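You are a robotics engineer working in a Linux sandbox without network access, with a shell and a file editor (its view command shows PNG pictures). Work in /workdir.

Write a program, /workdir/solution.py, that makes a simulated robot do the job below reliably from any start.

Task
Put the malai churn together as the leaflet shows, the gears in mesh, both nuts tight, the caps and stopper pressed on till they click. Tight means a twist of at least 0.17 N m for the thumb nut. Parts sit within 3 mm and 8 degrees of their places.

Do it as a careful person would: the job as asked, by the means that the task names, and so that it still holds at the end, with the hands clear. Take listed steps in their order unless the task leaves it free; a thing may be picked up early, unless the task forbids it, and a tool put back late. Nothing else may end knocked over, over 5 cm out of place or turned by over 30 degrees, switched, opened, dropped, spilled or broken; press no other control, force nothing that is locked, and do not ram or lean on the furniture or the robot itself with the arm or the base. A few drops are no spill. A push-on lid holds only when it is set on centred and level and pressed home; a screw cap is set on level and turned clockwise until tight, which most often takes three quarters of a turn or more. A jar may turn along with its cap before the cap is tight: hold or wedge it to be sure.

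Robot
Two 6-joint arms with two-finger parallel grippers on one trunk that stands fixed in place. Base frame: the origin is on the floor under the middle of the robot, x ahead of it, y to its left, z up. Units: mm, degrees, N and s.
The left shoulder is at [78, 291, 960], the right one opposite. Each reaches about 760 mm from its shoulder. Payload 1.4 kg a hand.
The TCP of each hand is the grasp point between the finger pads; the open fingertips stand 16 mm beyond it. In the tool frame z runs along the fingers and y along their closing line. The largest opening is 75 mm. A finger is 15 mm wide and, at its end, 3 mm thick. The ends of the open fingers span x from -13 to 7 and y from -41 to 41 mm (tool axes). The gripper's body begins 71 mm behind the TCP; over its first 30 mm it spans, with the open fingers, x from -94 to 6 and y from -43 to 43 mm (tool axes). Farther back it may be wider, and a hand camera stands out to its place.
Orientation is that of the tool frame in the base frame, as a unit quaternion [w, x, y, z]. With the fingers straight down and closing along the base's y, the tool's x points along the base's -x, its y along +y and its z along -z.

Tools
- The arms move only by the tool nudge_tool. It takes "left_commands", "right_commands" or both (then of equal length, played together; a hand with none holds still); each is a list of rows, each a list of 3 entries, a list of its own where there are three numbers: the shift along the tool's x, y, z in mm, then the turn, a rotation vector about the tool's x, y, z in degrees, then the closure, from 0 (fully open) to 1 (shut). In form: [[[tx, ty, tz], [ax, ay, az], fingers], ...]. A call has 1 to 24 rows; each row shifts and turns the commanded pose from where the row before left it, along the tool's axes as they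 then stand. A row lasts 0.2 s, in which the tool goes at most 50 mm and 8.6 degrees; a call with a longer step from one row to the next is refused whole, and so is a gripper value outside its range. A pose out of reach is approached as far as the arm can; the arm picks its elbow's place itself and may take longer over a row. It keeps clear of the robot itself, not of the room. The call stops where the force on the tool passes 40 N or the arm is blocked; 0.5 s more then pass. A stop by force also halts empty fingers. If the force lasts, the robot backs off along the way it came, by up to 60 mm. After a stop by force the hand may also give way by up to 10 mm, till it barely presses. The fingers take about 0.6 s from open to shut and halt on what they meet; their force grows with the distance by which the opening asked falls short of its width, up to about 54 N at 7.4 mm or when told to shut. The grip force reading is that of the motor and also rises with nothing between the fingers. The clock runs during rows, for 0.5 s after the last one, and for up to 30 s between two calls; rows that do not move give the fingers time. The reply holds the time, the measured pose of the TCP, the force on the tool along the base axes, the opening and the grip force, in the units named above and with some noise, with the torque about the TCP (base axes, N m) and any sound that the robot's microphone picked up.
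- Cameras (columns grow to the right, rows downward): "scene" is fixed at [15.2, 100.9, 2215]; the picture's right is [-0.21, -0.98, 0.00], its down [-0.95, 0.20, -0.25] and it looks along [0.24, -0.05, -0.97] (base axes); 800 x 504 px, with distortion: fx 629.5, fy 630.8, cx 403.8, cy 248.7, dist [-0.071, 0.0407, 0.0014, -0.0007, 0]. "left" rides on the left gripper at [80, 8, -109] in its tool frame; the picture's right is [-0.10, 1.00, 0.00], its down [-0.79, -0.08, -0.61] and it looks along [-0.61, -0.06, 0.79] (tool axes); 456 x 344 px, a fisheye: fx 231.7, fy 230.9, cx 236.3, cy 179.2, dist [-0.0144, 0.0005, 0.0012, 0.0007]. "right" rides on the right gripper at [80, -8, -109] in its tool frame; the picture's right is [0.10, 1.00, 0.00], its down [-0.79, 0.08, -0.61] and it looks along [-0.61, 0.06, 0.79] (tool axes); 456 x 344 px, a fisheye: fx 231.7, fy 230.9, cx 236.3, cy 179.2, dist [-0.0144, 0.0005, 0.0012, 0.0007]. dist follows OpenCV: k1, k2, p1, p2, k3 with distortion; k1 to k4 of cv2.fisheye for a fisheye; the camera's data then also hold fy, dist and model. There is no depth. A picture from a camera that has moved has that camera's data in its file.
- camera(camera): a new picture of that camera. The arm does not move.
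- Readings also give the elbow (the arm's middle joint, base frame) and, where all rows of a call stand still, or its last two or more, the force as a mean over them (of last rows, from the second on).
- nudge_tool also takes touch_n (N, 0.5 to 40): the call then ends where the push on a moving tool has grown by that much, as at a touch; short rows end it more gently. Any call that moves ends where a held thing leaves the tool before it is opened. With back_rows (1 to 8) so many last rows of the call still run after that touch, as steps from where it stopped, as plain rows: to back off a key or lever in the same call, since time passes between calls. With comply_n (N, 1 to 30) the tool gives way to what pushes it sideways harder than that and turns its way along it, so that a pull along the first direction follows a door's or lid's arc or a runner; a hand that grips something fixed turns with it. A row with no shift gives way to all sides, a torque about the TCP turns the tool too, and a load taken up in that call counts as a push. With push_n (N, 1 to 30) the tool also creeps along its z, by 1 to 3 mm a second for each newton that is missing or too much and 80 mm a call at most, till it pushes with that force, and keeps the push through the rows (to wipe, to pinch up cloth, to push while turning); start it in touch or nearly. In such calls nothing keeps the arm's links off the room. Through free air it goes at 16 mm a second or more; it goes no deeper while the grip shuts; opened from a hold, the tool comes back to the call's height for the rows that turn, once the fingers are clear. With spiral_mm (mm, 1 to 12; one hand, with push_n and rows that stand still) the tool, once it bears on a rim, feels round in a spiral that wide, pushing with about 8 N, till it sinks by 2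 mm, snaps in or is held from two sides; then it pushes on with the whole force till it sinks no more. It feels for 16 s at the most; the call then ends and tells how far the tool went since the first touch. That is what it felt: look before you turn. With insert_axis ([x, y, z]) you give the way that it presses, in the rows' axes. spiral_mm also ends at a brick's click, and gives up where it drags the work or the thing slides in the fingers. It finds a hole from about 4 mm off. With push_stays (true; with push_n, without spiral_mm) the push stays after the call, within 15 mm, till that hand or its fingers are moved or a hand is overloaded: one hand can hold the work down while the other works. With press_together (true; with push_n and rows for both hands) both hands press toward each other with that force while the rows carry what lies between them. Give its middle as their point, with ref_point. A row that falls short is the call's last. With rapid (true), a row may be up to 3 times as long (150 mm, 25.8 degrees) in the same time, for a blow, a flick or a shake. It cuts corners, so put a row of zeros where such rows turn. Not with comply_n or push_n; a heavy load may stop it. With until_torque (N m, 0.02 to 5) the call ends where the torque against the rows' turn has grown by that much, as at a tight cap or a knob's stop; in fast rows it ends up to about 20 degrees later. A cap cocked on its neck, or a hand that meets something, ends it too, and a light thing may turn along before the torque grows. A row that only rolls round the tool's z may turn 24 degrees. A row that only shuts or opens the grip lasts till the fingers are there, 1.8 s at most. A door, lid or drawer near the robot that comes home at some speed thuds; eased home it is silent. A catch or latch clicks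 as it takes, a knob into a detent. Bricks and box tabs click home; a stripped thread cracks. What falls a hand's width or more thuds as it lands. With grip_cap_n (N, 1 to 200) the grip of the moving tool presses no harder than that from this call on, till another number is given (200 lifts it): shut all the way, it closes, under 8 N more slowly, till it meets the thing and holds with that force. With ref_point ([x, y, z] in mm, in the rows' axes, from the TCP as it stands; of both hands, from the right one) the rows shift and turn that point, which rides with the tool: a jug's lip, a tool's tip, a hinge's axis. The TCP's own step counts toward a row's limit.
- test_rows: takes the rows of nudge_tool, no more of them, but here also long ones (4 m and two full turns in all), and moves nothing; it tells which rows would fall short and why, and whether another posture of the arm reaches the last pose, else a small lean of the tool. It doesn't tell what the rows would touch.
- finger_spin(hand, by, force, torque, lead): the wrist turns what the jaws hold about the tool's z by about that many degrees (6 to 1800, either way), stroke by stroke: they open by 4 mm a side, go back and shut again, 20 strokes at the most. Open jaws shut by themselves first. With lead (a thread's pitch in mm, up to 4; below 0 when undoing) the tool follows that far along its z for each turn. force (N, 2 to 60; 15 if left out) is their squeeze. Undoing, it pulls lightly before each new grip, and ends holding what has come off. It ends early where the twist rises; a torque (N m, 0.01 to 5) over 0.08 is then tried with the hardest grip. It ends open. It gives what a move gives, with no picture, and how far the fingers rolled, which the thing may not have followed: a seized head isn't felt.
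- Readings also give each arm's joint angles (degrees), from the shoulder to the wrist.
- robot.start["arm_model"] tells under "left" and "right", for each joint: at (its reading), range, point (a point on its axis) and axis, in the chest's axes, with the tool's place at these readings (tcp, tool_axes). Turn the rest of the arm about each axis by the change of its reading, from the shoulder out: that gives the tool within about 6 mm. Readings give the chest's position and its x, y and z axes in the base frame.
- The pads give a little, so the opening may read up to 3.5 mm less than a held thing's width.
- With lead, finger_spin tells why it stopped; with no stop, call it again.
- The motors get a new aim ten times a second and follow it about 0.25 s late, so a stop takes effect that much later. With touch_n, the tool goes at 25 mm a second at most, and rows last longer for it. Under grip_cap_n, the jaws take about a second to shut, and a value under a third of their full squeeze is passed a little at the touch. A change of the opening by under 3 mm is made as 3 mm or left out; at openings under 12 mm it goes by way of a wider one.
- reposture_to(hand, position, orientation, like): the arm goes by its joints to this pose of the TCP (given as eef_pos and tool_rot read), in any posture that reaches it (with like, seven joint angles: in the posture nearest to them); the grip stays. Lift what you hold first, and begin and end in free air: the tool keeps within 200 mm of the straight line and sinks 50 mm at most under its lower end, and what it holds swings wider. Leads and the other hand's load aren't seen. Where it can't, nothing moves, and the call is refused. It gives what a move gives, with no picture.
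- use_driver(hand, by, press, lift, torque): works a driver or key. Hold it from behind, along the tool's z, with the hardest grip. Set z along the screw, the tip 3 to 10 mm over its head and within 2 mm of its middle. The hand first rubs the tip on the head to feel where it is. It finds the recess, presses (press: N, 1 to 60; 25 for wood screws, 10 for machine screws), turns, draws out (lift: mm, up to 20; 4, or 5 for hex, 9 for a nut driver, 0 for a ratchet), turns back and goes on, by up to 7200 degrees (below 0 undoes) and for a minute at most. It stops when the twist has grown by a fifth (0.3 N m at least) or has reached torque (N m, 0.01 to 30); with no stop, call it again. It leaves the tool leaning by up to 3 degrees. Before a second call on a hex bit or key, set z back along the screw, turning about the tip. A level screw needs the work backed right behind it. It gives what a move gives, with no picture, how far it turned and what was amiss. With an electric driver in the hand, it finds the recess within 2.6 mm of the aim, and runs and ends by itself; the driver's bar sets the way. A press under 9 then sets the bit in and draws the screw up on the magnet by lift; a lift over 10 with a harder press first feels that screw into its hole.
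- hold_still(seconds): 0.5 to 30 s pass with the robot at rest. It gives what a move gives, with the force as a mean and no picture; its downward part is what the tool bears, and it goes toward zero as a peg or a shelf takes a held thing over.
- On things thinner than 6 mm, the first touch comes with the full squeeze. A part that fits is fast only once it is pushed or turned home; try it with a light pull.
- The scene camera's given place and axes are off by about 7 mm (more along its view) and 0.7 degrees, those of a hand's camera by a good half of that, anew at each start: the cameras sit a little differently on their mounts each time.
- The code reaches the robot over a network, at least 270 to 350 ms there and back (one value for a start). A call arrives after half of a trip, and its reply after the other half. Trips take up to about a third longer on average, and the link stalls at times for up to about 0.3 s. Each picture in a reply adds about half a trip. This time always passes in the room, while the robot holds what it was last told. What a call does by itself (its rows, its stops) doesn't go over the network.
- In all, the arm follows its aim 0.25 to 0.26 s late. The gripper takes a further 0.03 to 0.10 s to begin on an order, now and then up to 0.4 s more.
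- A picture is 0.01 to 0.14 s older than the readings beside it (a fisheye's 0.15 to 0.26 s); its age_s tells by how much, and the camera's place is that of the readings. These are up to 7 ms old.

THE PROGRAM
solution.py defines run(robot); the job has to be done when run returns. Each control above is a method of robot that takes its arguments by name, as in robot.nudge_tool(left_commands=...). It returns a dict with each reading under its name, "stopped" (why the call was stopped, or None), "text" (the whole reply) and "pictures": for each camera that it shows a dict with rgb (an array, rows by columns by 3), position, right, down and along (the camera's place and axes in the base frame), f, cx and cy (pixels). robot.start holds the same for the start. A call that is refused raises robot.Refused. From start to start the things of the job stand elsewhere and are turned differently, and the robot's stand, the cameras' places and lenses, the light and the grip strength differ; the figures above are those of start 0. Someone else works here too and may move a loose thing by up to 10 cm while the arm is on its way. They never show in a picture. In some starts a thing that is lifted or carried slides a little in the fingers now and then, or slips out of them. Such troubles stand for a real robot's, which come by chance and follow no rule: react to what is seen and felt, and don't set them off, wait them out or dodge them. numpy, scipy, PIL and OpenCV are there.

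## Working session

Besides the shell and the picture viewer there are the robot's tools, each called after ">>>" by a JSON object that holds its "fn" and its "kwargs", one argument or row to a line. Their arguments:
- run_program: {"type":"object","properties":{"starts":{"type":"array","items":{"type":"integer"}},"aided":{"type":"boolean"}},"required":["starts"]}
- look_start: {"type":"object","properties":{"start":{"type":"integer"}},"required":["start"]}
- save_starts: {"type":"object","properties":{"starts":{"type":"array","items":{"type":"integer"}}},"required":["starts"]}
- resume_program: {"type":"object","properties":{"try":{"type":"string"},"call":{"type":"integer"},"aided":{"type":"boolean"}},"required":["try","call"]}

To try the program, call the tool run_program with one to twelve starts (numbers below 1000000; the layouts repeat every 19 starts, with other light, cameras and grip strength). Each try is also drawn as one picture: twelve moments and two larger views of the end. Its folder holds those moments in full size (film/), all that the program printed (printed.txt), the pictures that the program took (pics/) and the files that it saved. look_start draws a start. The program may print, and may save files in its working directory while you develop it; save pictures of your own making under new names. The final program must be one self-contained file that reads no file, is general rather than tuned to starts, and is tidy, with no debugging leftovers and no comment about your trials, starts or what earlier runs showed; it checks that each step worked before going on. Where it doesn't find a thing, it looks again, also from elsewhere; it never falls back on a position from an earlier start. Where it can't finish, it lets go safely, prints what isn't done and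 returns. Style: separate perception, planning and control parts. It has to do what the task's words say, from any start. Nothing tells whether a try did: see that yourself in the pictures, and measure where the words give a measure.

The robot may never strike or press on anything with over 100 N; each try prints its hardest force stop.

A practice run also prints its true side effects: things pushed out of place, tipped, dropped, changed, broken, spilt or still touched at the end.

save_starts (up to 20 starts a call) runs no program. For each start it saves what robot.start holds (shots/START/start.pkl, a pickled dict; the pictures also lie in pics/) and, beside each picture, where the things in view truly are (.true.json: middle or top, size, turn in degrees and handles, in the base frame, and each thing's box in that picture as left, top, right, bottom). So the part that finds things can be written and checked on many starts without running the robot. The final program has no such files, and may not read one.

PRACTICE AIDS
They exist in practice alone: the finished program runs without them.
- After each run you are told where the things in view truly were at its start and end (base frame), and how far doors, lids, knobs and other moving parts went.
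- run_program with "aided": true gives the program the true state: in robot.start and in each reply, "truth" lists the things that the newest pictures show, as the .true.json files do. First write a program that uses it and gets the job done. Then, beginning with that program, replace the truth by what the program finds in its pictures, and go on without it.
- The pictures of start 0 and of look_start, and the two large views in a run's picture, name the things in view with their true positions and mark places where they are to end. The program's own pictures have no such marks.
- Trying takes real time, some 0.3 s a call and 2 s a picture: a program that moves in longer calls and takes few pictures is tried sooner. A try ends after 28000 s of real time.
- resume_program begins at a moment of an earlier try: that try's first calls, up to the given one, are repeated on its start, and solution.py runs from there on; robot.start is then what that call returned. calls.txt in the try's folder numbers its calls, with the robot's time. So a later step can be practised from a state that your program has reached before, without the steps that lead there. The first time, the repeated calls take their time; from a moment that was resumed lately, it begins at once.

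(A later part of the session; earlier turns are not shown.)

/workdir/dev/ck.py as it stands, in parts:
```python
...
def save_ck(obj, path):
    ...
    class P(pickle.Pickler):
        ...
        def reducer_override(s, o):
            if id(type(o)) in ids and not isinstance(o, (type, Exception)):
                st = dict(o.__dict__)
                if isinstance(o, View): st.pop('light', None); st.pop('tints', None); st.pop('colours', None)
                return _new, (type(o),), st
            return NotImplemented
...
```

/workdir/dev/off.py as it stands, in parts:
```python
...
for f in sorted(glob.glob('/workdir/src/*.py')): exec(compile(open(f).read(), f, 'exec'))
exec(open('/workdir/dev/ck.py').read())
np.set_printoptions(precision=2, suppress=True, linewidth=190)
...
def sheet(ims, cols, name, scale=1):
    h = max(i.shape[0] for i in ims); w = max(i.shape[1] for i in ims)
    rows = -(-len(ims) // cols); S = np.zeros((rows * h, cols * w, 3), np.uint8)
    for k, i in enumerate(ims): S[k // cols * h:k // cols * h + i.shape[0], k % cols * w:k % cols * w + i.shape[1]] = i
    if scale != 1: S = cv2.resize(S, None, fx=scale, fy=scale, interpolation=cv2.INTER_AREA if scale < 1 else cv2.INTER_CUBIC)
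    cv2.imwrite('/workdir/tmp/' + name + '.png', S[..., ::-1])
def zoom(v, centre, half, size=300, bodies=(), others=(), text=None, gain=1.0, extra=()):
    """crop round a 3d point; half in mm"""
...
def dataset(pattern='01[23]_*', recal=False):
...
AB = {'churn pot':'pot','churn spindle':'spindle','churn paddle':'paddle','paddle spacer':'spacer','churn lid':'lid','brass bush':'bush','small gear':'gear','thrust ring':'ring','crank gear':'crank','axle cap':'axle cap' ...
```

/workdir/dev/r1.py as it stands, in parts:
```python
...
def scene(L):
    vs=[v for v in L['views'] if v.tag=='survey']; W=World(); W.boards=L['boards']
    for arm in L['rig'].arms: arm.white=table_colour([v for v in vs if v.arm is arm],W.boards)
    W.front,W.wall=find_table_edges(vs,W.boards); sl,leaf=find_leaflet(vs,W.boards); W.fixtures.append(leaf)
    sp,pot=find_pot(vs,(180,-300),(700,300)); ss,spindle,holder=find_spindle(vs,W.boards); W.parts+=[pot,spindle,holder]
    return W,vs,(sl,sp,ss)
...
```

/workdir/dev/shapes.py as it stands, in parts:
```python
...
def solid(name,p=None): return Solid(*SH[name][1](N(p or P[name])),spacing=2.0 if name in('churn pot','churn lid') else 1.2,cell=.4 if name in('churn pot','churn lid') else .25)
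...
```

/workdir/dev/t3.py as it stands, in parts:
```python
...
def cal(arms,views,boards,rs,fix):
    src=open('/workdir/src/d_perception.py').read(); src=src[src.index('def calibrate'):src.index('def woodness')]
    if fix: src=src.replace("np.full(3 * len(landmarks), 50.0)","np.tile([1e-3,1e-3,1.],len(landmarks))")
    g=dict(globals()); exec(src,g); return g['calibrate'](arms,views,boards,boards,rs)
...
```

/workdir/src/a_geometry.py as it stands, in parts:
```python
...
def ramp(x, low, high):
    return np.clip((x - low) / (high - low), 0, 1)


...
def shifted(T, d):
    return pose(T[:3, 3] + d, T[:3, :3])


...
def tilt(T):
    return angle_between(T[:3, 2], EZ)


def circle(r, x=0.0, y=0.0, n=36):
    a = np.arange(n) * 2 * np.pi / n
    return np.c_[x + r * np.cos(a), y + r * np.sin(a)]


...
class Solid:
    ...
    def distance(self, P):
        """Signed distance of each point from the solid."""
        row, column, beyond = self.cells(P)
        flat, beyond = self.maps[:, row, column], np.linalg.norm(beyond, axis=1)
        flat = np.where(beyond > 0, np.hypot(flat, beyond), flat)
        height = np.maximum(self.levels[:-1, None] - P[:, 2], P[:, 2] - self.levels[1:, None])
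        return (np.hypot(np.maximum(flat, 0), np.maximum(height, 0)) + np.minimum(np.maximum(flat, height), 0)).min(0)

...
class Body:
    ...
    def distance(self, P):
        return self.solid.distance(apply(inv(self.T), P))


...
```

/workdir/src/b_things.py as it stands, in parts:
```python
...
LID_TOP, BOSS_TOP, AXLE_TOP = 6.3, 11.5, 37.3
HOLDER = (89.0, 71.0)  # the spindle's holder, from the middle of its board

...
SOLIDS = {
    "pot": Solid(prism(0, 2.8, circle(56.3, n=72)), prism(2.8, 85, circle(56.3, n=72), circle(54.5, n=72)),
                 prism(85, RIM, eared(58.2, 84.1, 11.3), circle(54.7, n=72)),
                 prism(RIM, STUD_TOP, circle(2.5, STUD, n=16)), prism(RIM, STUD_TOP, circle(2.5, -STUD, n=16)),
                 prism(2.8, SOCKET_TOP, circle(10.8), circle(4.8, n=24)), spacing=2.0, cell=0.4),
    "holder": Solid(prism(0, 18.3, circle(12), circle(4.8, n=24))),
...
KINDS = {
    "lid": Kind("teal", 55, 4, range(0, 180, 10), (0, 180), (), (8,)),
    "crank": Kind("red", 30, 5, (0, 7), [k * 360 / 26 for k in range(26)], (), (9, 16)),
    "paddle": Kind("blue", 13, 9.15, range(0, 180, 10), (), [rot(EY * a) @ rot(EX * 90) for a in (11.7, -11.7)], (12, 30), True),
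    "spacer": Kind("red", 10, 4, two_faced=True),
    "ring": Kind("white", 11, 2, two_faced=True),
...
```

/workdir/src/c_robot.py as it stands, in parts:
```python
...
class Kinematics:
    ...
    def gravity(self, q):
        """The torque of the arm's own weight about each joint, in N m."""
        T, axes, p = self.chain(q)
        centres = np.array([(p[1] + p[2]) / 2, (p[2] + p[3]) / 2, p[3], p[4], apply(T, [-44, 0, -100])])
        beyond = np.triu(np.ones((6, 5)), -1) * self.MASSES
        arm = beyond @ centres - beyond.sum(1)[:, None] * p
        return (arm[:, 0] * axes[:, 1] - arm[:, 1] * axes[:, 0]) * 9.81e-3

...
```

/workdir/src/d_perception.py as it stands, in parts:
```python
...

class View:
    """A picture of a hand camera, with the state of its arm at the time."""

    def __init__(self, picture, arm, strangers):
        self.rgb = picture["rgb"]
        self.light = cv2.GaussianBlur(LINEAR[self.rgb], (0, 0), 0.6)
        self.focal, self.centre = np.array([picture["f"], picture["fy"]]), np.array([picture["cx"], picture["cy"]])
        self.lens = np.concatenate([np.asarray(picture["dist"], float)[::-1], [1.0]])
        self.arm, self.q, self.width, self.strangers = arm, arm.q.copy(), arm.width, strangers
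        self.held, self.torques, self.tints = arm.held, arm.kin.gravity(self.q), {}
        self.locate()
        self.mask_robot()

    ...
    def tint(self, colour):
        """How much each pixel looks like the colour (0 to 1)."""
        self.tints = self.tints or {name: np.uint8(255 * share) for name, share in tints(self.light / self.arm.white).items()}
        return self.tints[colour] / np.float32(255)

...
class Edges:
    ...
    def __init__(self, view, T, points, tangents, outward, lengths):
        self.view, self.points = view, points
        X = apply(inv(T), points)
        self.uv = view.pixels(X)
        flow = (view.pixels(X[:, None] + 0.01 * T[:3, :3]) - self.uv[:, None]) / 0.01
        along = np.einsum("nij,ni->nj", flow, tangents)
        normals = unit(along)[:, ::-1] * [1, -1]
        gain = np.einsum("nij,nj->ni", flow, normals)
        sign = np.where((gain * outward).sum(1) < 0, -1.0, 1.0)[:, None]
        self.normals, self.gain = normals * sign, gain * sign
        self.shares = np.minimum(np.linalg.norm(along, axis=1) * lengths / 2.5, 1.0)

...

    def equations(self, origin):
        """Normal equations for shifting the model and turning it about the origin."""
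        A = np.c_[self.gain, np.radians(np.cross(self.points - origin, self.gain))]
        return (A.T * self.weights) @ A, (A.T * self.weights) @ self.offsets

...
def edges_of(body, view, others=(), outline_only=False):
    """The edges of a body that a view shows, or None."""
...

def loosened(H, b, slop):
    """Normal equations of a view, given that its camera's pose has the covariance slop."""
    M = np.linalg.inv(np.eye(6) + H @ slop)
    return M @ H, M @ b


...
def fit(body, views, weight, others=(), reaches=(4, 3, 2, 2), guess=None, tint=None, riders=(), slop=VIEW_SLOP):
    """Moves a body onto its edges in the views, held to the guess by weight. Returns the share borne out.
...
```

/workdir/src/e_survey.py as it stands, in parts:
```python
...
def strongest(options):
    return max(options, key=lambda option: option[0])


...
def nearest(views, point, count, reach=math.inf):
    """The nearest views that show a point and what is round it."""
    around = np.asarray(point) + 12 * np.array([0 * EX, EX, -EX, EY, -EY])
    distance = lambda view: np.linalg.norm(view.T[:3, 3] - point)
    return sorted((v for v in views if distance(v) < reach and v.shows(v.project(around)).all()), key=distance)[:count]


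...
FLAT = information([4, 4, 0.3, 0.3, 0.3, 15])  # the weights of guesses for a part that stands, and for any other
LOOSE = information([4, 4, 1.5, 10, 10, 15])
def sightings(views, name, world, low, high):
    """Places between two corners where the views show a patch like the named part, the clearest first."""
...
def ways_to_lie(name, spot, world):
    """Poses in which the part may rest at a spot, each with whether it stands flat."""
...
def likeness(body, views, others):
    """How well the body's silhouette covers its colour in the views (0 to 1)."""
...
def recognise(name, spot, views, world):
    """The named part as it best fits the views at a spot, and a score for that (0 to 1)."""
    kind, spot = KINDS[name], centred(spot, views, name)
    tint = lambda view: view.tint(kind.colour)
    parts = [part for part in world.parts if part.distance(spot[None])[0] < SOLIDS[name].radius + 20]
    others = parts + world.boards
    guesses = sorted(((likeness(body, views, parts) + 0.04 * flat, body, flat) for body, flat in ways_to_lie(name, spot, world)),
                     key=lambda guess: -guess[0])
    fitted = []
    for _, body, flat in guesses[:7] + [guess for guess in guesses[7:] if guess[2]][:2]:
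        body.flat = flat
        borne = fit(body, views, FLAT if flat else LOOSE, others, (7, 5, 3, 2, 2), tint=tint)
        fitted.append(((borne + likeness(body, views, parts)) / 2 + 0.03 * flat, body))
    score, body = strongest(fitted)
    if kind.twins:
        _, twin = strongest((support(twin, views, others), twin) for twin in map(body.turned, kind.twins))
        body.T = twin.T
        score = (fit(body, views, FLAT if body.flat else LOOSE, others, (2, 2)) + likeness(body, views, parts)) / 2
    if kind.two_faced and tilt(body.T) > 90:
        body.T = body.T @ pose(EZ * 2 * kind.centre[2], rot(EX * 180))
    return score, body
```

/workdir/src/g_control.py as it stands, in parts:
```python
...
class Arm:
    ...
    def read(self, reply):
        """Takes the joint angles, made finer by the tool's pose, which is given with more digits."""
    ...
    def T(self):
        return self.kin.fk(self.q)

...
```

```bash
cd /workdir; sed -i 's/^HOLDER = (89.0, 71.0)/HOLDER = (90.5, 70.7)/' src/b_things.py
cat > dev/r2.py <<'E'
exec(open('/workdir/dev/r1.py').read().split("if __name__")[0])
for path in sorted(glob.glob('/workdir/runs/01[23]_*')):
    L=dataset(path.split('/')[-1])[0]; W,vs,sc=scene(L)
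    print('--- layout',L['n'])
    for name in KINDS:
        t0=time.time()
        S=list(sightings(vs,name,W,(100,-760),(900,760)))
        out=[]
        for c,p in S:
            d=[(np.linalg.norm(p[:2]-t['centre'][:2]),AB[t['name']]) for t in L['parts']]; d,n=min(d)
            out.append('%.2f %s'%(c,('%s*'%n if n==name else n)+'(%d)'%d if d<35 else '?[%d,%d]'%tuple(p[:2])))
        print('  %-12s'%name,' | '.join(out))
E
time python3 dev/r2.py > tmp/r2.txt 2>&1; cat tmp/r2.txt | cut -c1-190
```

```text
--- layout 0
  lid          0.67 lid*(1) | 0.22 ?[420,730] | 0.20 ?[505,717] | 0.16 ?[612,420] | 0.16 ?[502,482]
  crank        0.85 crank*(1) | 0.12 spacer(19) | 0.11 spacer(21)
  paddle       0.63 paddle*(28) | 0.60 paddle*(33) | 0.57 paddle*(30) | 0.56 paddle*(2) | 0.56 paddle*(17) | 0.51 paddle*(5)
  spacer       0.83 spacer*(1) | 0.39 crank(22) | 0.38 crank(23) | 0.38 crank(21) | 0.38 crank(23) | 0.38 crank(22) | 0.37 crank(21)
  ring         0.67 ring*(1) | 0.39 stopper(12) | 0.35 ?[682,5] | 0.34 ?[677,147] | 0.33 ?[680,77] | 0.32 ?[682,-25] | 0.32 ?[675,195] | 0.31 ?[685,-65]
  bush         0.84 gear(1) | 0.72 bush*(3)
  gear         0.84 gear*(1) | 0.72 bush(3)
  nut          0.83 nut*(4) | 0.79 nut*(1) | 0.59 axle cap(2) | 0.48 ?[285,-517] | 0.48 ?[440,17] | 0.48 ?[407,52] | 0.47 ?[470,12] | 0.43 ?[770,-87]
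  axle cap     0.83 nut(4) | 0.79 nut(1) | 0.59 axle cap*(2) | 0.48 ?[285,-517] | 0.48 ?[440,17] | 0.48 ?[407,52] | 0.47 ?[470,12] | 0.43 ?[770,-87]
  spindle cap  0.71 spindle cap*(1)
  stopper      0.81 stopper*(10) | 0.65 ring(2) | 0.63 ?[480,40] | 0.39 ?[580,15] | 0.38 ?[677,147] | 0.38 ?[672,237] | 0.35 ?[547,50] | 0.34 ?[300,277]
--- layout 1
  lid          0.72 lid*(4) | 0.16 ?[547,377] | 0.16 ?[592,257]
  crank        0.84 crank*(0) | 0.12 spacer(19) | 0.10 spacer(19)
  paddle       0.67 paddle*(1) | 0.61 paddle*(2) | 0.19 paddle*(23) | 0.15 paddle*(22) | 0.14 ?[355,400] | 0.11 paddle*(19)
  spacer       0.74 spacer*(1) | 0.38 crank(23) | 0.38 crank(22) | 0.38 crank(24) | 0.37 crank(22) | 0.37 crank(21) | 0.23 spindle cap(29)
  ring         0.68 ring*(1) | 0.44 ?[627,-632] | 0.36 ?[652,-197] | 0.32 ?[387,-55] | 0.32 ?[640,167] | 0.30 ?[650,-170] | 0.29 pot(14) | 0.28 ?[647,-632]
  bush         0.82 gear(3) | 0.71 bush*(3)
  gear         0.82 gear*(3) | 0.71 bush(3)
  nut          0.84 nut*(3) | 0.80 nut*(4) | 0.70 axle cap(5) | 0.48 ?[565,247] | 0.47 ?[382,-77] | 0.46 ?[370,42] | 0.44 ?[727,-257] | 0.41 ?[342,-60]
  axle cap     0.84 nut(3) | 0.80 nut(4) | 0.70 axle cap*(5) | 0.48 ?[565,247] | 0.47 ?[382,-77] | 0.46 ?[370,42] | 0.44 ?[727,-257] | 0.41 ?[342,-60]
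  spindle cap  0.83 spindle cap*(1) | 0.12 ?[522,-260] | 0.10 ?[630,612] | 0.10 ?[555,602] | 0.10 crank(32)
  stopper      0.83 stopper*(4) | 0.51 ?[390,-60] | 0.48 pot(12) | 0.37 ?[640,165] | 0.36 ?[267,297] | 0.32 ring(1) | 0.31 ?[652,-202] | 0.31 pot(31)
--- layout 3
  lid          0.69 lid*(3) | 0.19 ?[610,365] | 0.13 ?[500,302]
  crank        0.84 crank*(3)
  paddle       0.61 paddle*(5) | 0.61 paddle*(33) | 0.59 paddle*(25) | 0.59 ?[292,422] | 0.52 paddle*(2) | 0.17 paddle*(27)
  spacer       0.68 spacer*(1) | 0.42 crank(25) | 0.41 crank(25) | 0.39 crank(25) | 0.37 crank(21) | 0.36 crank(19) | 0.35 crank(23) | 0.33 crank(26)
  ring         0.70 ring*(0) | 0.41 ?[670,285] | 0.37 ?[805,467] | 0.35 ?[670,320] | 0.27 ?[670,265] | 0.27 ?[832,7] | 0.26 ?[785,460] | 0.24 ?[670,245]
  bush         0.81 gear(1) | 0.64 bush*(3)
  gear         0.81 gear*(1) | 0.64 bush(3)
  nut          0.82 nut*(2) | 0.80 nut*(4) | 0.67 axle cap(2) | 0.55 ?[495,60] | 0.49 ?[425,125] | 0.48 ?[442,77] | 0.44 ?[515,67] | 0.40 ?[792,-10]
  axle cap     0.82 nut(2) | 0.80 nut(4) | 0.67 axle cap*(2) | 0.55 ?[495,60] | 0.49 ?[425,125] | 0.48 ?[442,77] | 0.44 ?[515,67] | 0.40 ?[792,-10]
  spindle cap  0.81 spindle cap*(0) | 0.16 ?[395,755] | 0.15 ?[315,755] | 0.15 ?[610,750] | 0.14 ?[335,755] | 0.14 ?[287,752] | 0.14 ?[727,750] | 0.14 ?[370,755]
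  stopper      0.81 stopper*(2) | 0.73 ring(0) | 0.53 pot(32) | 0.41 ?[592,47] | 0.35 ?[517,40] | 0.34 ?[565,132] | 0.33 ?[575,97] | 0.33 ?[627,697]
--- layout 4
  lid          0.73 lid*(2) | 0.24 ?[485,695] | 0.22 ?[365,692] | 0.15 ?[507,397] | 0.13 ?[477,272]
  crank        0.80 crank*(1) | 0.13 spacer(17) | 0.10 spacer(23)
  paddle       0.62 paddle*(28) | 0.60 paddle*(4) | 0.59 paddle*(22) | 0.53 paddle*(2) | 0.24 ?[347,467] | 0.14 paddle*(18)
  spacer       0.81 spacer*(2) | 0.39 crank(22) | 0.38 crank(28) | 0.38 crank(26) | 0.38 crank(24) | 0.37 crank(21) | 0.37 crank(22)
  ring         0.69 ring*(1) | 0.35 stopper(6) | 0.35 pot(14) | 0.35 ?[527,-582] | 0.31 ?[765,-95] | 0.29 ?[700,380] | 0.29 ?[705,355] | 0.28 ?[590,47]
  bush         0.84 gear(2) | 0.77 bush*(4)
  gear         0.84 gear*(2) | 0.77 bush(4)
  nut          0.82 nut*(4) | 0.80 nut*(2) | 0.50 ?[357,-5] | 0.48 ?[425,-10] | 0.45 ?[672,-112] | 0.44 ?[372,-20] | 0.44 ?[732,-115] | 0.43 ?[692,-115]
  axle cap     0.82 nut(4) | 0.80 nut(2) | 0.50 ?[357,-5] | 0.48 ?[425,-10] | 0.45 ?[672,-112] | 0.44 ?[372,-20] | 0.44 ?[732,-115] | 0.43 ?[692,-115]
  spindle cap  0.81 spindle cap*(0) | 0.11 spacer(6)
  stopper      0.84 stopper*(3) | 0.61 pot(18) | 0.51 ring(1) | 0.35 ?[450,-565] | 0.27 ?[252,295] | 0.25 ?[410,5] | 0.25 ?[592,-25] | 0.25 ?[700,377]
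--- layout 10
  lid          0.71 lid*(5) | 0.16 ?[372,300] | 0.15 ?[417,180]
  crank        0.84 crank*(0) | 0.11 spacer(19) | 0.10 spacer(21)
  paddle       0.63 paddle*(31) | 0.59 paddle*(4) | 0.56 paddle*(26) | 0.54 paddle*(2) | 0.30 paddle*(27) | 0.20 paddle*(17) | 0.12 ?[445,470]
  spacer       0.77 spacer*(1) | 0.39 crank(22) | 0.39 crank(22) | 0.39 crank(23) | 0.37 crank(23) | 0.36 crank(23) | 0.33 crank(22) | 0.22 crank(30)
  ring         0.70 ring*(0) | 0.51 ?[675,287] | 0.33 ?[567,-117] | 0.30 ?[572,80] | 0.27 ?[565,-142] | 0.23 ?[565,-177] | 0.22 ?[572,35] | 0.21 ?[575,115]
  bush         0.76 gear(2) | 0.60 bush*(7) | 0.45 ?[685,-215] | 0.39 ?[707,-215] | 0.34 ?[665,-207] | 0.20 gear(24) | 0.20 ?[642,-205] | 0.14 ?[620,-202]
  gear         0.76 gear*(2) | 0.60 bush(7) | 0.45 ?[685,-215] | 0.39 ?[707,-215] | 0.34 ?[665,-207] | 0.20 gear*(24) | 0.20 ?[642,-205] | 0.14 ?[620,-202]
  nut          0.82 nut*(3) | 0.79 nut*(5) | 0.59 axle cap(3) | 0.44 ?[365,55] | 0.38 ?[337,-47] | 0.33 ?[372,-70] | 0.28 ?[400,640] | 0.27 ?[277,640]
  axle cap     0.82 nut(3) | 0.79 nut(5) | 0.59 axle cap*(3) | 0.44 ?[365,55] | 0.38 ?[337,-47] | 0.33 ?[372,-70] | 0.28 ?[400,640] | 0.27 ?[277,640]
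  spindle cap  0.69 spindle cap*(3) | 0.20 paddle(5)
  stopper      0.76 stopper*(3) | 0.55 paddle(21) | 0.53 ring(2) | 0.51 ?[675,290] | 0.42 paddle(31) | 0.35 ?[220,250] | 0.30 ?[247,622] | 0.29 paddle(29)
--- layout 11
  lid          0.71 lid*(3) | 0.40 ?[470,757] | 0.38 ?[562,757] | 0.20 ?[662,470] | 0.13 ?[552,407] | 0.10 ?[542,472]
  crank        0.83 crank*(2) | 0.11 spacer(14)
  paddle       0.65 paddle*(6) | 0.60 paddle*(32) | 0.59 paddle*(30) | 0.55 paddle*(1) | 0.40 paddle*(30) | 0.36 paddle*(27)
  spacer       0.74 spacer*(1) | 0.39 crank(24) | 0.38 crank(25) | 0.38 crank(22) | 0.38 crank(23) | 0.37 crank(22) | 0.36 crank(22)
  ring         0.67 ring*(0) | 0.51 ?[877,-320] | 0.44 ?[717,-115] | 0.42 ?[785,212] | 0.42 ?[737,-20] | 0.40 ?[765,115] | 0.38 ?[752,75] | 0.37 ?[747,27]
  bush         0.79 gear(1) | 0.66 bush*(4)
  gear         0.79 gear*(1) | 0.66 bush(4)
  nut          0.82 nut*(3) | 0.77 nut*(4) | 0.67 axle cap(2) | 0.54 ?[447,-10] | 0.48 ?[480,-12] | 0.44 ?[435,7] | 0.44 ?[502,-5] | 0.43 ?[425,77]
  axle cap     0.82 nut(3) | 0.77 nut(4) | 0.67 axle cap*(2) | 0.54 ?[447,-10] | 0.48 ?[480,-12] | 0.44 ?[435,7] | 0.44 ?[502,-5] | 0.43 ?[425,77]
  spindle cap  0.81 spindle cap*(0) | 0.17 spacer(16) | 0.11 ?[625,-165] | 0.11 ?[780,702]
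  stopper      0.81 stopper*(2) | 0.73 ring(2) | 0.47 ?[875,-320] | 0.43 ?[717,-110] | 0.42 ?[765,117] | 0.40 ?[782,210] | 0.38 ?[705,-172] | 0.36 paddle(27)
--- layout 2
  lid          0.76 lid*(3) | 0.23 ?[412,725] | 0.13 ?[505,485] | 0.12 ?[495,357] | 0.11 ?[325,717]
  crank        0.85 crank*(1) | 0.13 spacer(19) | 0.11 spacer(20)
  paddle       0.74 paddle*(6) | 0.66 paddle*(3) | 0.22 paddle*(28) | 0.21 paddle*(25) | 0.19 paddle*(19) | 0.16 paddle*(15)
  spacer       0.83 spacer*(1) | 0.39 crank(22) | 0.39 crank(22) | 0.39 crank(23) | 0.38 crank(24) | 0.37 crank(24) | 0.33 crank(24) | 0.21 crank(26)
  ring         0.49 pot(27) | 0.39 ?[670,347] | 0.39 pot(16) | 0.37 ring*(4) | 0.36 ?[587,-105] | 0.34 ?[590,-127] | 0.29 ?[562,132] | 0.28 ?[627,310]
  bush         0.82 gear(2) | 0.58 bush*(3) | 0.18 ?[685,-180] | 0.13 ?[707,-177] | 0.12 ?[662,-177]
  gear         0.82 gear*(2) | 0.58 bush(3) | 0.18 ?[685,-180] | 0.13 ?[707,-177] | 0.12 ?[662,-177]
  nut          0.84 nut*(4) | 0.81 nut*(3) | 0.55 ?[315,55] | 0.55 axle cap(1) | 0.54 ?[267,75] | 0.49 ?[352,77] | 0.46 ?[335,65] | 0.43 ?[665,-185]
  axle cap     0.84 nut(4) | 0.81 nut(3) | 0.55 ?[315,55] | 0.55 axle cap*(1) | 0.54 ?[267,75] | 0.49 ?[352,77] | 0.46 ?[335,65] | 0.43 ?[665,-185]
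  spindle cap  0.69 spindle cap*(3) | 0.19 paddle(9) | 0.17 ?[302,715] | 0.12 ?[300,695] | 0.11 ?[352,712]
  stopper      0.84 stopper*(2) | 0.44 pot(24) | 0.42 pot(34) | 0.37 ?[217,290] | 0.36 ?[667,347] | 0.34 pot(26) | 0.32 ?[597,645] | 0.31 ?[242,525]
--- layout 5
  lid          0.68 lid*(5) | 0.17 ?[487,690] | 0.17 ?[530,302] | 0.14 ?[550,177] | 0.13 ?[365,685]
  crank        0.85 crank*(1)
  paddle       0.65 paddle*(7) | 0.61 paddle*(3) | 0.22 paddle*(15) | 0.21 paddle*(30) | 0.15 paddle*(25)
  spacer       0.68 spacer*(1) | 0.39 crank(23) | 0.39 crank(23) | 0.38 crank(22) | 0.38 crank(21) | 0.35 crank(22) | 0.27 crank(26) | 0.27 crank(27)
  ring         0.68 ring*(1) | 0.43 ?[635,92] | 0.42 ?[645,-42] | 0.38 ?[627,192] | 0.38 ?[652,-167] | 0.37 ?[650,-142] | 0.35 ?[645,-62] | 0.32 ?[632,135]
  bush         0.80 gear(2) | 0.38 bush*(3)
  gear         0.80 gear*(2) | 0.38 bush(3)
  nut          0.84 nut*(3) | 0.80 nut*(1) | 0.58 axle cap(0) | 0.48 ?[392,-22] | 0.46 ?[737,-230] | 0.44 ?[440,-32] | 0.41 ?[370,30] | 0.40 ?[510,172]
  axle cap     0.84 nut(3) | 0.80 nut(1) | 0.58 axle cap*(0) | 0.48 ?[392,-22] | 0.46 ?[737,-230] | 0.44 ?[440,-32] | 0.41 ?[370,30] | 0.40 ?[510,172]
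  spindle cap  0.81 spindle cap*(0) | 0.16 paddle(7) | 0.10 ?[237,642]
  stopper      0.84 stopper*(3) | 0.63 ring(1) | 0.41 ?[635,95] | 0.40 pot(23) | 0.37 ?[650,-132] | 0.34 ?[627,192] | 0.30 ?[247,587] | 0.30 ?[482,-567]
--- layout 6
  lid          0.71 lid*(3) | 0.14 ?[512,397] | 0.13 ?[392,397] | 0.12 ?[412,470]
  crank        0.84 crank*(0)
  paddle       0.66 paddle*(0) | 0.66 paddle*(4) | 0.45 paddle*(29) | 0.41 paddle*(31) | 0.20 paddle*(23) | 0.19 paddle*(32) | 0.11 ?[265,350]
  spacer       0.70 spacer*(2) | 0.39 crank(23) | 0.39 crank(23) | 0.38 crank(24) | 0.38 crank(20) | 0.36 crank(21) | 0.33 crank(22) | 0.11 crank(33)
  ring         0.65 ring*(2) | 0.45 ?[792,417] | 0.35 ?[722,402] | 0.27 ?[610,340] | 0.26 ?[777,402] | 0.25 ?[610,272] | 0.25 ?[610,367] | 0.23 stopper(3)
  bush         0.82 gear(2) | 0.54 bush*(5)
  gear         0.82 gear*(2) | 0.54 bush(5)
  nut          0.83 nut*(3) | 0.82 nut*(4) | 0.59 axle cap(2) | 0.55 ?[362,2] | 0.43 ?[385,-2] | 0.41 ?[702,-55] | 0.40 ?[465,455] | 0.37 ?[347,55]
  axle cap     0.83 nut(3) | 0.82 nut(4) | 0.59 axle cap*(2) | 0.55 ?[362,2] | 0.43 ?[385,-2] | 0.41 ?[702,-55] | 0.40 ?[465,455] | 0.37 ?[347,55]
  spindle cap  0.81 spindle cap*(0)
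  stopper      0.83 stopper*(2) | 0.65 ring(2) | 0.52 pot(12) | 0.42 ?[412,22] | 0.31 ?[267,305] | 0.30 ?[722,402] | 0.30 ?[790,417] | 0.29 ?[610,365]
--- layout 7
  lid          0.76 lid*(3) | 0.13 ?[590,252] | 0.13 ?[500,342] | 0.12 ?[362,592] | 0.11 ?[467,590]
  crank        0.86 crank*(1) | 0.10 spacer(21) | 0.10 spacer(19)
  paddle       0.68 paddle*(3) | 0.57 paddle*(2) | 0.31 paddle*(30) | 0.24 paddle*(24) | 0.21 paddle*(32) | 0.14 paddle*(20)
  spacer       0.74 spacer*(1) | 0.41 crank(21) | 0.40 crank(24) | 0.39 crank(23) | 0.38 crank(20) | 0.37 crank(21) | 0.29 crank(23) | 0.24 crank(25)
  ring         0.80 ring*(2) | 0.33 ?[745,-275] | 0.26 ?[600,137] | 0.24 ?[770,-355] | 0.21 ?[615,-5] | 0.21 ?[805,-325] | 0.20 ?[782,-280] | 0.19 ?[675,-680]
  bush         0.84 bush*(5) | 0.83 gear(1)
  gear         0.84 bush(5) | 0.83 gear*(1)
  nut          0.84 nut*(1) | 0.82 nut*(1) | 0.60 axle cap(1) | 0.37 ?[327,595] | 0.34 ?[415,-7] | 0.32 ?[457,-112] | 0.31 ?[705,-280] | 0.31 ?[405,-65]
  axle cap     0.84 nut(1) | 0.82 nut(1) | 0.60 axle cap*(1) | 0.37 ?[327,595] | 0.34 ?[415,-7] | 0.32 ?[457,-112] | 0.31 ?[705,-280] | 0.31 ?[405,-65]
  spindle cap  0.80 spindle cap*(1) | 0.16 ?[237,547] | 0.14 ?[505,552] | 0.14 ?[272,545] | 0.11 ?[595,547] | 0.10 ?[255,542]
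  stopper      0.86 stopper*(4) | 0.44 ?[247,275] | 0.41 ring(2) | 0.40 ?[782,-320] | 0.37 pot(33) | 0.33 ?[637,-665] | 0.31 ?[752,-277] | 0.28 ?[600,135]
--- layout 8
  lid          0.70 lid*(1) | 0.38 ?[360,705] | 0.18 ?[590,342] | 0.14 ?[467,305] | 0.13 ?[460,685]
  crank        0.85 crank*(2) | 0.14 spacer(23) | 0.10 spacer(21)
  paddle       0.61 paddle*(2) | 0.61 paddle*(4) | 0.16 paddle*(24) | 0.14 paddle*(21)
  spacer       0.80 spacer*(7) | 0.40 crank(22) | 0.40 crank(21) | 0.38 crank(22) | 0.38 crank(21) | 0.32 crank(24) | 0.27 crank(27) | 0.16 crank(26)
  ring         0.60 ring*(0) | 0.43 ?[645,-130] | 0.40 ?[645,-160] | 0.37 ?[645,-92] | 0.36 ?[645,-7] | 0.31 ?[560,-582] | 0.28 ?[645,237] | 0.28 spacer(33)
  bush         0.79 gear(0) | 0.36 bush*(4)
  gear         0.79 gear*(0) | 0.36 bush(4)
  nut          0.80 nut*(1) | 0.70 nut*(4) | 0.64 axle cap(1) | 0.50 ?[392,-2] | 0.49 ?[750,-192] | 0.48 ?[350,10] | 0.44 ?[780,-192] | 0.41 ?[322,710]
  axle cap     0.80 nut(1) | 0.70 nut(4) | 0.64 axle cap*(1) | 0.50 ?[392,-2] | 0.49 ?[750,-192] | 0.48 ?[350,10] | 0.44 ?[780,-192] | 0.41 ?[322,710]
  spindle cap  0.80 spindle cap*(1) | 0.10 ?[492,-245]
  stopper      0.76 ring(3) | 0.65 stopper*(1) | 0.50 pot(13) | 0.39 ?[255,290] | 0.36 ?[645,-137] | 0.34 ?[645,-87] | 0.31 ?[462,-567] | 0.31 ?[645,-160]
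--- layout 9
  lid          0.74 lid*(3) | 0.14 ?[640,302] | 0.14 ?[602,425]
  crank        0.80 crank*(2) | 0.14 ?[817,-282] | 0.11 spacer(22) | 0.11 spacer(20)
  paddle       0.68 paddle*(1) | 0.66 paddle*(3) | 0.27 paddle*(22) | 0.21 paddle*(25) | 0.18 paddle*(23) | 0.17 paddle*(21) | 0.12 ?[345,132]
  spacer       0.75 spacer*(3) | 0.39 ?[807,-270] | 0.39 crank(22) | 0.38 crank(26) | 0.38 crank(22) | 0.37 crank(25) | 0.36 crank(25) | 0.36 crank(21)
  ring         0.72 ring*(1) | 0.42 ?[720,-225] | 0.42 ?[657,132] | 0.41 ?[702,-122] | 0.40 ?[715,-197] | 0.39 ?[675,32] | 0.39 ?[697,-95] | 0.37 ?[725,-250]
  bush         0.82 gear(1) | 0.73 bush*(6) | 0.10 ?[567,405]
  gear         0.82 gear*(1) | 0.73 bush(6) | 0.10 ?[567,405]
  nut          0.84 nut*(2) | 0.83 nut*(4) | 0.55 ?[425,-60] | 0.47 ?[390,47] | 0.45 ?[405,-57] | 0.44 ?[380,2] | 0.42 ?[445,-55] | 0.42 ?[290,-567]
  axle cap     0.84 nut(2) | 0.83 nut(4) | 0.55 ?[425,-60] | 0.47 ?[390,47] | 0.45 ?[405,-57] | 0.44 ?[380,2] | 0.42 ?[445,-55] | 0.42 ?[290,-567]
  spindle cap  0.70 spindle cap*(0) | 0.21 ?[720,650] | 0.17 ?[595,655] | 0.12 ?[332,660] | 0.11 ?[285,645] | 0.11 ?[607,667] | 0.11 ?[702,645]
  stopper      0.83 stopper*(4) | 0.67 ring(2) | 0.42 ?[722,-237] | 0.42 ?[657,132] | 0.39 ?[715,-195] | 0.36 ?[675,32] | 0.34 ?[690,-57] | 0.33 ?[300,295]
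real	2m1.081s
user	2m20.400s
sys	0m4.266s
```

```bash
cd /workdir; cat > dev/r3.py <<'E'
exec(open('/workdir/dev/r1.py').read().split("if __name__")[0])
GROUP={'bush':['gear'],'gear':['bush'],'nut':['axle cap'],'axle cap':['nut'],'ring':['stopper'],'stopper':['ring']}
def true_tilt(t): return t.get('tilt',0)
only=sys.argv[2:] 
for path in sorted(glob.glob('/workdir/runs/01[23]_*'))[int(sys.argv[1])::2]:
    L=dataset(path.split('/')[-1])[0]; W,vs,sc=scene(L); ims=[]
    for t in L['parts']:
        n=AB[t['name']]
        if n not in KINDS or only and n not in only: continue
        c=np.array([*t['centre'][:2],755.]); V=nearest(L['views'],c,3); t0=time.time()
        s,b=recognise(n,c+[3,-2,0],V,W); dt=time.time()-t0
        alt=[recognise(m,c+[3,-2,0],V,W)[0] for m in GROUP.get(n,[])]
        err=b.middle-t['centre']; tl=tilt(b.T)
        bad=np.abs(err).max()>2.2 or abs(tl-true_tilt(t))>6 or (alt and alt[0]>s-.05)
        print('BAD' if bad else 'ok ',L['n'],'%-11s'%n,'%.2f'%s,np.round(alt,2),'err',err.round(1),'tilt %.0f true %d'%(tl,true_tilt(t)),'flat',b.flat,'d',[int(np.linalg.norm(v.T[:3,3]-c)) for v in V],'%.1fs'%dt,flush=True)
        if bad: sheet([zoom(v,b.middle,b.solid.radius+10,200,bs) for v in V for bs in ([],[b])],6,'bad_%d_%s'%(L['n'],n.replace(' ','')))
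E
rm -f tmp/bad_*; export OMP_NUM_THREADS=1 OPENBLAS_NUM_THREADS=1; time (python3 dev/r3.py 0 > tmp/r3a.txt 2>&1 & python3 dev/r3.py 1 > tmp/r3b.txt 2>&1; wait); cat tmp/r3[ab].txt | grep -c ^ok; cat tmp/r3[ab].txt | grep -v ^ok | cut -c1-150; head -13 tmp/r3a.txt
```

```text
127
BAD 0 paddle      0.50 [] err [5.9 5.4 5.3] tilt 88 true 90 flat False d [136, 137, 196] 0.5s
BAD 0 gear        0.43 [0.4] err [ 0.1 -0.   1. ] tilt 129 true 39 flat False d [134, 137, 140] 0.4s
BAD 0 crank       0.44 [] err [ 49.1 -38.1  -0. ] tilt 0 true 0 flat True d [150, 153, 153] 0.6s
BAD 0 stopper     0.50 [0.13] err [ 3.2  1.7 -0.2] tilt 0 true 0 flat True d [158, 167, 170] 0.2s
BAD 0 nut         0.51 [0.4] err [4.7 0.3 0.9] tilt 108 true 0 flat False d [204, 215, 224] 0.2s
BAD 3 gear        0.50 [0.45] err [0.3 0.7 0. ] tilt 1 true 0 flat True d [138, 142, 144] 0.3s
BAD 3 crank       0.47 [] err [4.5 0.9 1.8] tilt 8 true 15 flat False d [150, 152, 152] 0.9s
BAD 3 stopper     0.05 [0.05] err [ 4.2 -2.2 -0.1] tilt 0 true 0 flat True d [140, 142, 143] 0.2s
BAD 10 stopper     0.49 [0.19] err [3.7 1.9 0. ] tilt 0 true 0 flat True d [135, 142, 142] 0.2s
BAD 10 nut         0.46 [0.45] err [-1.  -6.   0.8] tilt 180 true 0 flat True d [137, 141, 160] 0.2s
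BAD 10 nut         0.37 [0.37] err [ 2.2 -6.5  0.6] tilt 180 true 0 flat True d [134, 139, 141] 0.2s
BAD 2 nut         0.51 [0.42] err [ 0.3 -0.3  5.2] tilt 174 true 0 flat False d [145, 193, 223] 0.2s
BAD 6 spacer      0.75 [] err [-0.4 -0.8  0.2] tilt 0 true 180 flat True d [237, 238, 240] 0.1s
BAD 6 bush        0.10 [0.07] err [  7.6 -20.4  -0. ] tilt 180 true 0 flat True d [145, 173, 185] 0.3s
BAD 6 nut         0.44 [0.42] err [4.  0.4 2.2] tilt 89 true 0 flat False d [137, 138, 140] 0.2s
BAD 8 spacer      0.75 [] err [0.5 0.5 0.2] tilt 0 true 180 flat True d [360, 365, 376] 0.2s
BAD 8 stopper     0.47 [0.15] err [ 0.6 -0.8  1.9] tilt 43 true 51 flat False d [225, 233, 234] 0.3s
BAD 8 nut         0.47 [0.43] err [3.4 0.2 1. ] tilt 180 true 0 flat True d [177, 190, 201] 0.2s
BAD 4 paddle      0.57 [] err [ 1.6 -5.1 -0.9] tilt 88 true 90 flat False d [135, 136, 164] 0.5s
BAD 4 stopper     0.45 [0.17] err [ 2.3 -1.4 -0.3] tilt 0 true 0 flat True d [140, 140, 142] 0.2s
BAD 4 nut         0.48 [0.4] err [ 2.8 -0.4  0.9] tilt 180 true 0 flat True d [131, 137, 140] 0.2s
BAD 11 axle cap    0.65 [0.4] err [2.3 0.8 0.4] tilt 0 true 0 flat True d [229, 232, 249] 0.2s
BAD 5 bush        0.41 [0.38] err [ 0.9 -4.9  3.2] tilt 161 true 90 flat False d [134, 156, 181] 0.3s
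BAD 5 stopper     0.48 [0.15] err [3.9 4.3 0. ] tilt 0 true 0 flat True d [140, 141, 141] 0.2s
BAD 5 nut         0.57 [0.37] err [ 3.1 -0.7  1. ] tilt 86 true 90 flat False d [191, 196, 197] 0.3s
BAD 7 nut         0.47 [0.39] err [ 3.3 -1.8  2.5] tilt 89 true 0 flat False d [134, 142, 166] 0.2s
BAD 9 bush        0.49 [0.37] err [ 4.7 -2.1 -0. ] tilt 0 true 0 flat True d [203, 212, 216] 0.3s
BAD 9 axle cap    0.46 [0.42] err [ 0.  -0.3 -0.7] tilt 78 true 88 flat False d [120, 131, 136] 0.2s
BAD 9 nut         0.48 [0.43] err [ 4.2 -2.   3.2] tilt 88 true 0 flat False d [139, 140, 140] 0.2s
BAD 0 paddle      0.50 [] err [5.9 5.4 5.3] tilt 88 true 90 flat False d [136, 137, 196] 0.5s
ok  0 paddle      0.58 [] err [-0.4  0.2 -0.8] tilt 89 true 90 flat False d [133, 136, 138] 0.5s
ok  0 spacer      0.74 [] err [-0.6 -0.2  0.2] tilt 0 true 0 flat True d [139, 140, 255] 0.2s
ok  0 lid         0.74 [] err [ 0.1 -0.4  0.2] tilt 0 true 0 flat True d [201, 202, 205] 1.0s
ok  0 bush        0.54 [0.39] err [ 0.1 -0.5 -0.1] tilt 0 true 0 flat True d [140, 141, 142] 0.2s
BAD 0 gear        0.43 [0.4] err [ 0.1 -0.   1. ] tilt 129 true 39 flat False d [134, 137, 140] 0.4s
ok  0 ring        0.71 [0.31] err [-0.5 -0.2  0. ] tilt 0 true 0 flat True d [136, 137, 137] 0.2s
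BAD 0 crank       0.44 [] err [ 49.1 -38.1  -0. ] tilt 0 true 0 flat True d [150, 153, 153] 0.6s
ok  0 axle cap    0.68 [0.37] err [-0.4 -0.2  0.8] tilt 0 true 0 flat True d [140, 165, 165] 0.2s
ok  0 spindle cap 0.69 [] err [-0.4 -0.1  0.9] tilt 0 true 0 flat True d [125, 131, 131] 0.2s
BAD 0 stopper     0.50 [0.13] err [ 3.2  1.7 -0.2] tilt 0 true 0 flat True d [158, 167, 170] 0.2s
ok  0 nut         0.59 [0.38] err [ 0.  -0.3  0.6] tilt 0 true 0 flat True d [140, 140, 142] 0.2s
BAD 0 nut         0.51 [0.4] err [4.7 0.3 0.9] tilt 108 true 0 flat False d [204, 215, 224] 0.2s
real	1m4.537s
user	2m3.709s
sys	0m1.207s
```

```bash
cd /workdir; python3 - <<'E'
import cv2,numpy as np
for out,names in (('a',['0_paddle','0_gear','0_stopper','0_nut','10_nut','2_nut']),('b',['6_nut','5_bush','5_stopper','7_nut','9_bush','3_crank'])):
    cv2.imwrite(f'tmp/{out}.png',np.vstack([cv2.imread(f'tmp/bad_{n}.png') for n in names]))
E
```

```text
(no output)
```

View /workdir/tmp/a.png

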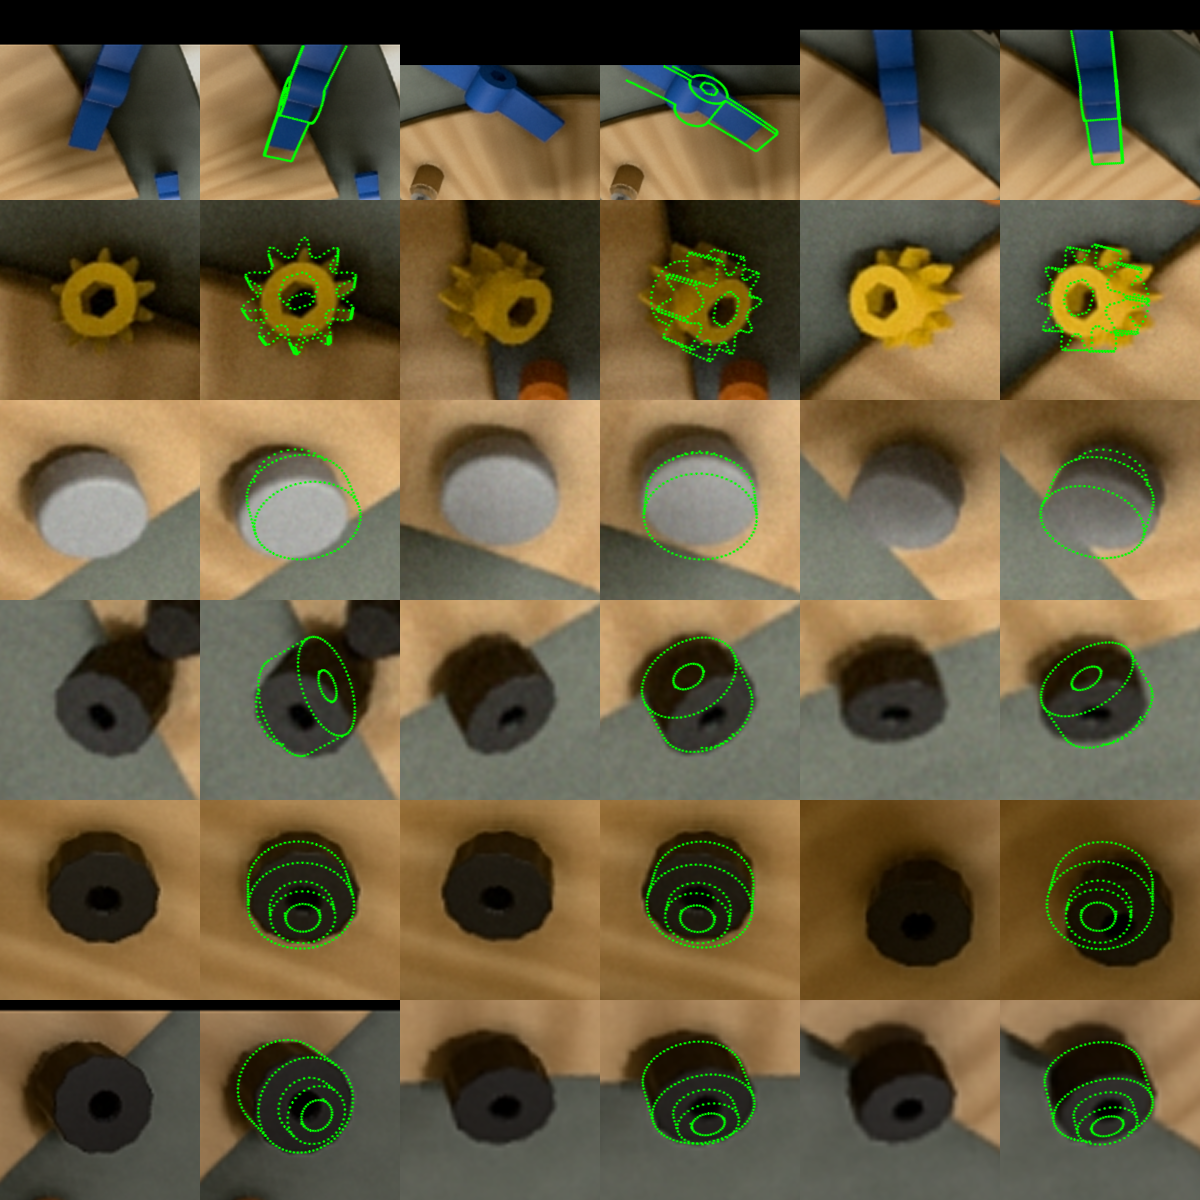

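```bash
cd /workdir; python3 - <<'E'
import re
p='src/d_perception.py'; s=open(p).read()
s=s.replace('''class View:
    """A picture''','''def ridges(light):
    """For eight directions, how clearly each pixel lies on or next to an edge that runs across that direction."""
    level = 258 * cv2.pow(light / np.float32(65535) + 0.01, 0.45)
    gx, gy = (cv2.Sobel(level, -1, *order, scale=1 / 8) for order in ((1, 0), (0, 1)))
    xx, xy, yy = ((a * b).sum(2) for a, b in ((gx, gx), (gx, gy), (gy, gy)))
    whole = xx + yy + 1e-3
    crest = ramp(whole / cv2.dilate(whole, np.ones((3, 3))), 0.4, 0.85) * whole / (whole + 5 ** 2)
    across = [(xx * c * c + 2 * xy * c * s + yy * s * s) / whole for c, s in circle(1, n=16)[:8].tolist()]
    return np.array([np.uint8(255 * cv2.GaussianBlur(crest * ramp(share, 0.7, 0.92), (0, 0), 1.1)) for share in across])


class View:
    """A picture''')
s=s.replace('''self.held, self.torques, self.tints = arm.held, arm.kin.gravity(self.q), {}''','''self.held, self.torques, self.tints, self.ridges = arm.held, arm.kin.gravity(self.q), {}, None''')
s=s.replace('''        along = np.einsum("nij,ni->nj", flow, tangents)
''','''        self.flow, along = flow, np.einsum("nij,ni->nj", flow, tangents)
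''')
s=s.replace('''    def equations(self, origin):''','''    def match(self, shifts):
        """For each shift of the model, how much of the edges' length comes to lie on edges of the picture."""
        view, step = self.view, len(self.uv) // 150 + 1
        view.ridges = ridges(view.light) * view.valid if view.ridges is None else view.ridges
        ways = np.rint(np.arctan2(self.normals[::step, 1], self.normals[::step, 0]) * 8 / np.pi).astype(int) % 8
        uv = (self.uv[::step, None] + 0.5 + shifts @ self.flow[::step]).astype(int).clip(0, np.array(view.valid.shape[::-1]) - 1)
        return step * self.shares[::step] @ view.ridges[ways[:, None], uv[..., 1], uv[..., 0]] / 255

    def equations(self, origin):''')
s=s.replace('''def loosened(H, b, slop):''','''def slide(body, views, others, reach, heights=(0,)):
    """Shifts a body by up to reach, and by one of the heights, to where its edges match best. Returns how well."""
    steps = np.linspace(-reach, reach, 2 * min(round(reach), 9) + 1)
    shifts = np.array(list(itertools.product(steps, steps, heights)))
    seen = [edges for edges in (edges_of(body, view, others) for view in views) if edges]
    scores = sum((edges.match(shifts) for edges in seen), np.zeros(len(shifts))) / sum((e.shares.sum() for e in seen), 10.0)
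    body.T = shifted(body.T, shifts[np.argmax(scores)])
    return scores.max()


def loosened(H, b, slop):''')
open(p,'w').write(s)
p='src/e_survey.py'; s=open(p).read()
a=s.index('    tint = lambda view: view.tint(kind.colour)\n    parts = [part'); b=s.index('    score, body = strongest(fitted)')
s=s[:a]+'''    parts = [part for part in world.parts if part.distance(spot[None])[0] < SOLIDS[name].radius + 20]
    others, guesses = parts + world.boards, []
    for body, flat in ways_to_lie(name, spot, world):
        body.flat = flat
        match = slide(body, views, others, 9, (0,) if flat else (-5, -2.5, 0, 2.5))
        guesses.append((match + 0.3 * likeness(body, views, parts), body))
    guesses = [body for _, body in sorted(guesses, key=lambda guess: -guess[0])]
    fitted = []
    for body in guesses[:6] + [body for body in guesses[6:] if body.flat][:2]:
        borne = fit(body, views, FLAT if body.flat else LOOSE, others, (4, 3, 3, 2, 2))
        fitted.append(((2 * borne + likeness(body, views, parts)) / 3 + 0.03 * body.flat, body))
'''+s[b:]
s=s.replace('''score = (fit(body, views, FLAT if body.flat else LOOSE, others, (2, 2)) + likeness(body, views, parts)) / 2''','''score = (2 * fit(body, views, FLAT if body.flat else LOOSE, others, (2, 2)) + likeness(body, views, parts)) / 3''')
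open(p,'w').write(s)
p='src/b_things.py'; s=open(p).read()
s=s.replace('for a in (11.7, -11.7)]','for a in (11.7, 0, -11.7)]')
open(p,'w').write(s)
p='dev/ck.py'; s=open(p).read()
s=s.replace("st.pop('colours', None)","st['ridges'] = None")
open(p,'w').write(s)
E
sed -i "s/bad=np.abs(err).max()>2.2 or abs(tl-true_tilt(t))>6/bad=np.abs(err).max()>2.2 or (abs(tl-true_tilt(t))>6 and abs(180-tl-true_tilt(t))+99*(not KINDS[n].two_faced)>6)/" dev/r3.py
rm -f tmp/bad_*; export OMP_NUM_THREADS=1 OPENBLAS_NUM_THREADS=1; time (python3 dev/r3.py 0 > tmp/r3a.txt 2>&1 & python3 dev/r3.py 1 > tmp/r3b.txt 2>&1; wait); cat tmp/r3[ab].txt | grep -c ^ok; cat tmp/r3[ab].txt | grep -v ^ok | cut -c1-150; head -13 tmp/r3a.txt | cut -c1-150
```

```text
147
BAD 0 paddle      0.48 [] err [2.1 2.2 1.8] tilt 88 true 90 flat False d [136, 137, 196] 1.5s
BAD 0 crank       0.62 [] err [ 57.3 -38.7   0.3] tilt 0 true 0 flat True d [150, 153, 153] 0.7s
BAD 3 stopper     0.07 [0.06] err [12.  -5.9 -0.1] tilt 0 true 0 flat True d [140, 142, 143] 0.5s
BAD 10 paddle      0.62 [] err [-0.8 -1.5  0.9] tilt 6 true 0 flat False d [143, 146, 147] 1.3s
BAD 2 ring        0.65 [0.35] err [-0.3 -0.6  3.2] tilt 49 true 53 flat False d [240, 244, 260] 0.3s
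BAD 6 bush        0.14 [0.1] err [ -1.9 -27.    5.1] tilt 111 true 0 flat False d [145, 173, 185] 0.6s
BAD 8 stopper     0.43 [0.18] err [-2.3 -0.7  1.4] tilt 54 true 51 flat False d [225, 233, 234] 0.6s
BAD 11 axle cap    0.61 [0.42] err [2.3 0.8 0.4] tilt 0 true 0 flat True d [229, 232, 249] 0.6s
BAD 5 nut         0.53 [0.38] err [ 3.7 -0.7  0.8] tilt 87 true 90 flat False d [191, 196, 197] 0.6s
BAD 0 paddle      0.48 [] err [2.1 2.2 1.8] tilt 88 true 90 flat False d [136, 137, 196] 1.5s
ok  0 paddle      0.49 [] err [ 0.   1.4 -1.2] tilt 89 true 90 flat False d [133, 136, 138] 2.0s
ok  0 spacer      0.70 [] err [-0.6 -0.2  0.2] tilt 0 true 0 flat True d [139, 140, 255] 0.4s
ok  0 lid         0.67 [] err [ 0.1 -0.4  0.2] tilt 0 true 0 flat True d [201, 202, 205] 2.6s
ok  0 bush        0.57 [0.34] err [-0.7  0.2  0.1] tilt 0 true 0 flat True d [140, 141, 142] 0.4s
ok  0 gear        0.54 [0.38] err [0.1 0.1 0.6] tilt 38 true 39 flat False d [134, 137, 140] 1.0s
ok  0 ring        0.68 [0.31] err [-0.6 -0.2  0. ] tilt 0 true 0 flat True d [136, 137, 137] 0.3s
BAD 0 crank       0.62 [] err [ 57.3 -38.7   0.3] tilt 0 true 0 flat True d [150, 153, 153] 0.7s
ok  0 axle cap    0.64 [0.36] err [-0.4 -0.2  0.8] tilt 0 true 0 flat True d [140, 165, 165] 0.5s
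ok  0 spindle cap 0.64 [] err [-0.4 -0.1  0.9] tilt 0 true 0 flat True d [125, 131, 131] 0.4s
ok  0 stopper     0.57 [0.19] err [-0.7  0.1 -0.1] tilt 0 true 0 flat True d [158, 167, 170] 0.4s
ok  0 nut         0.55 [0.33] err [-0.5 -0.1  0.7] tilt 0 true 0 flat True d [140, 140, 142] 0.5s
ok  0 nut         0.55 [0.35] err [-1.5 -0.3  1.4] tilt 2 true 0 flat False d [204, 215, 224] 0.5s
real	1m46.543s
user	3m27.648s
sys	0m1.255s
```

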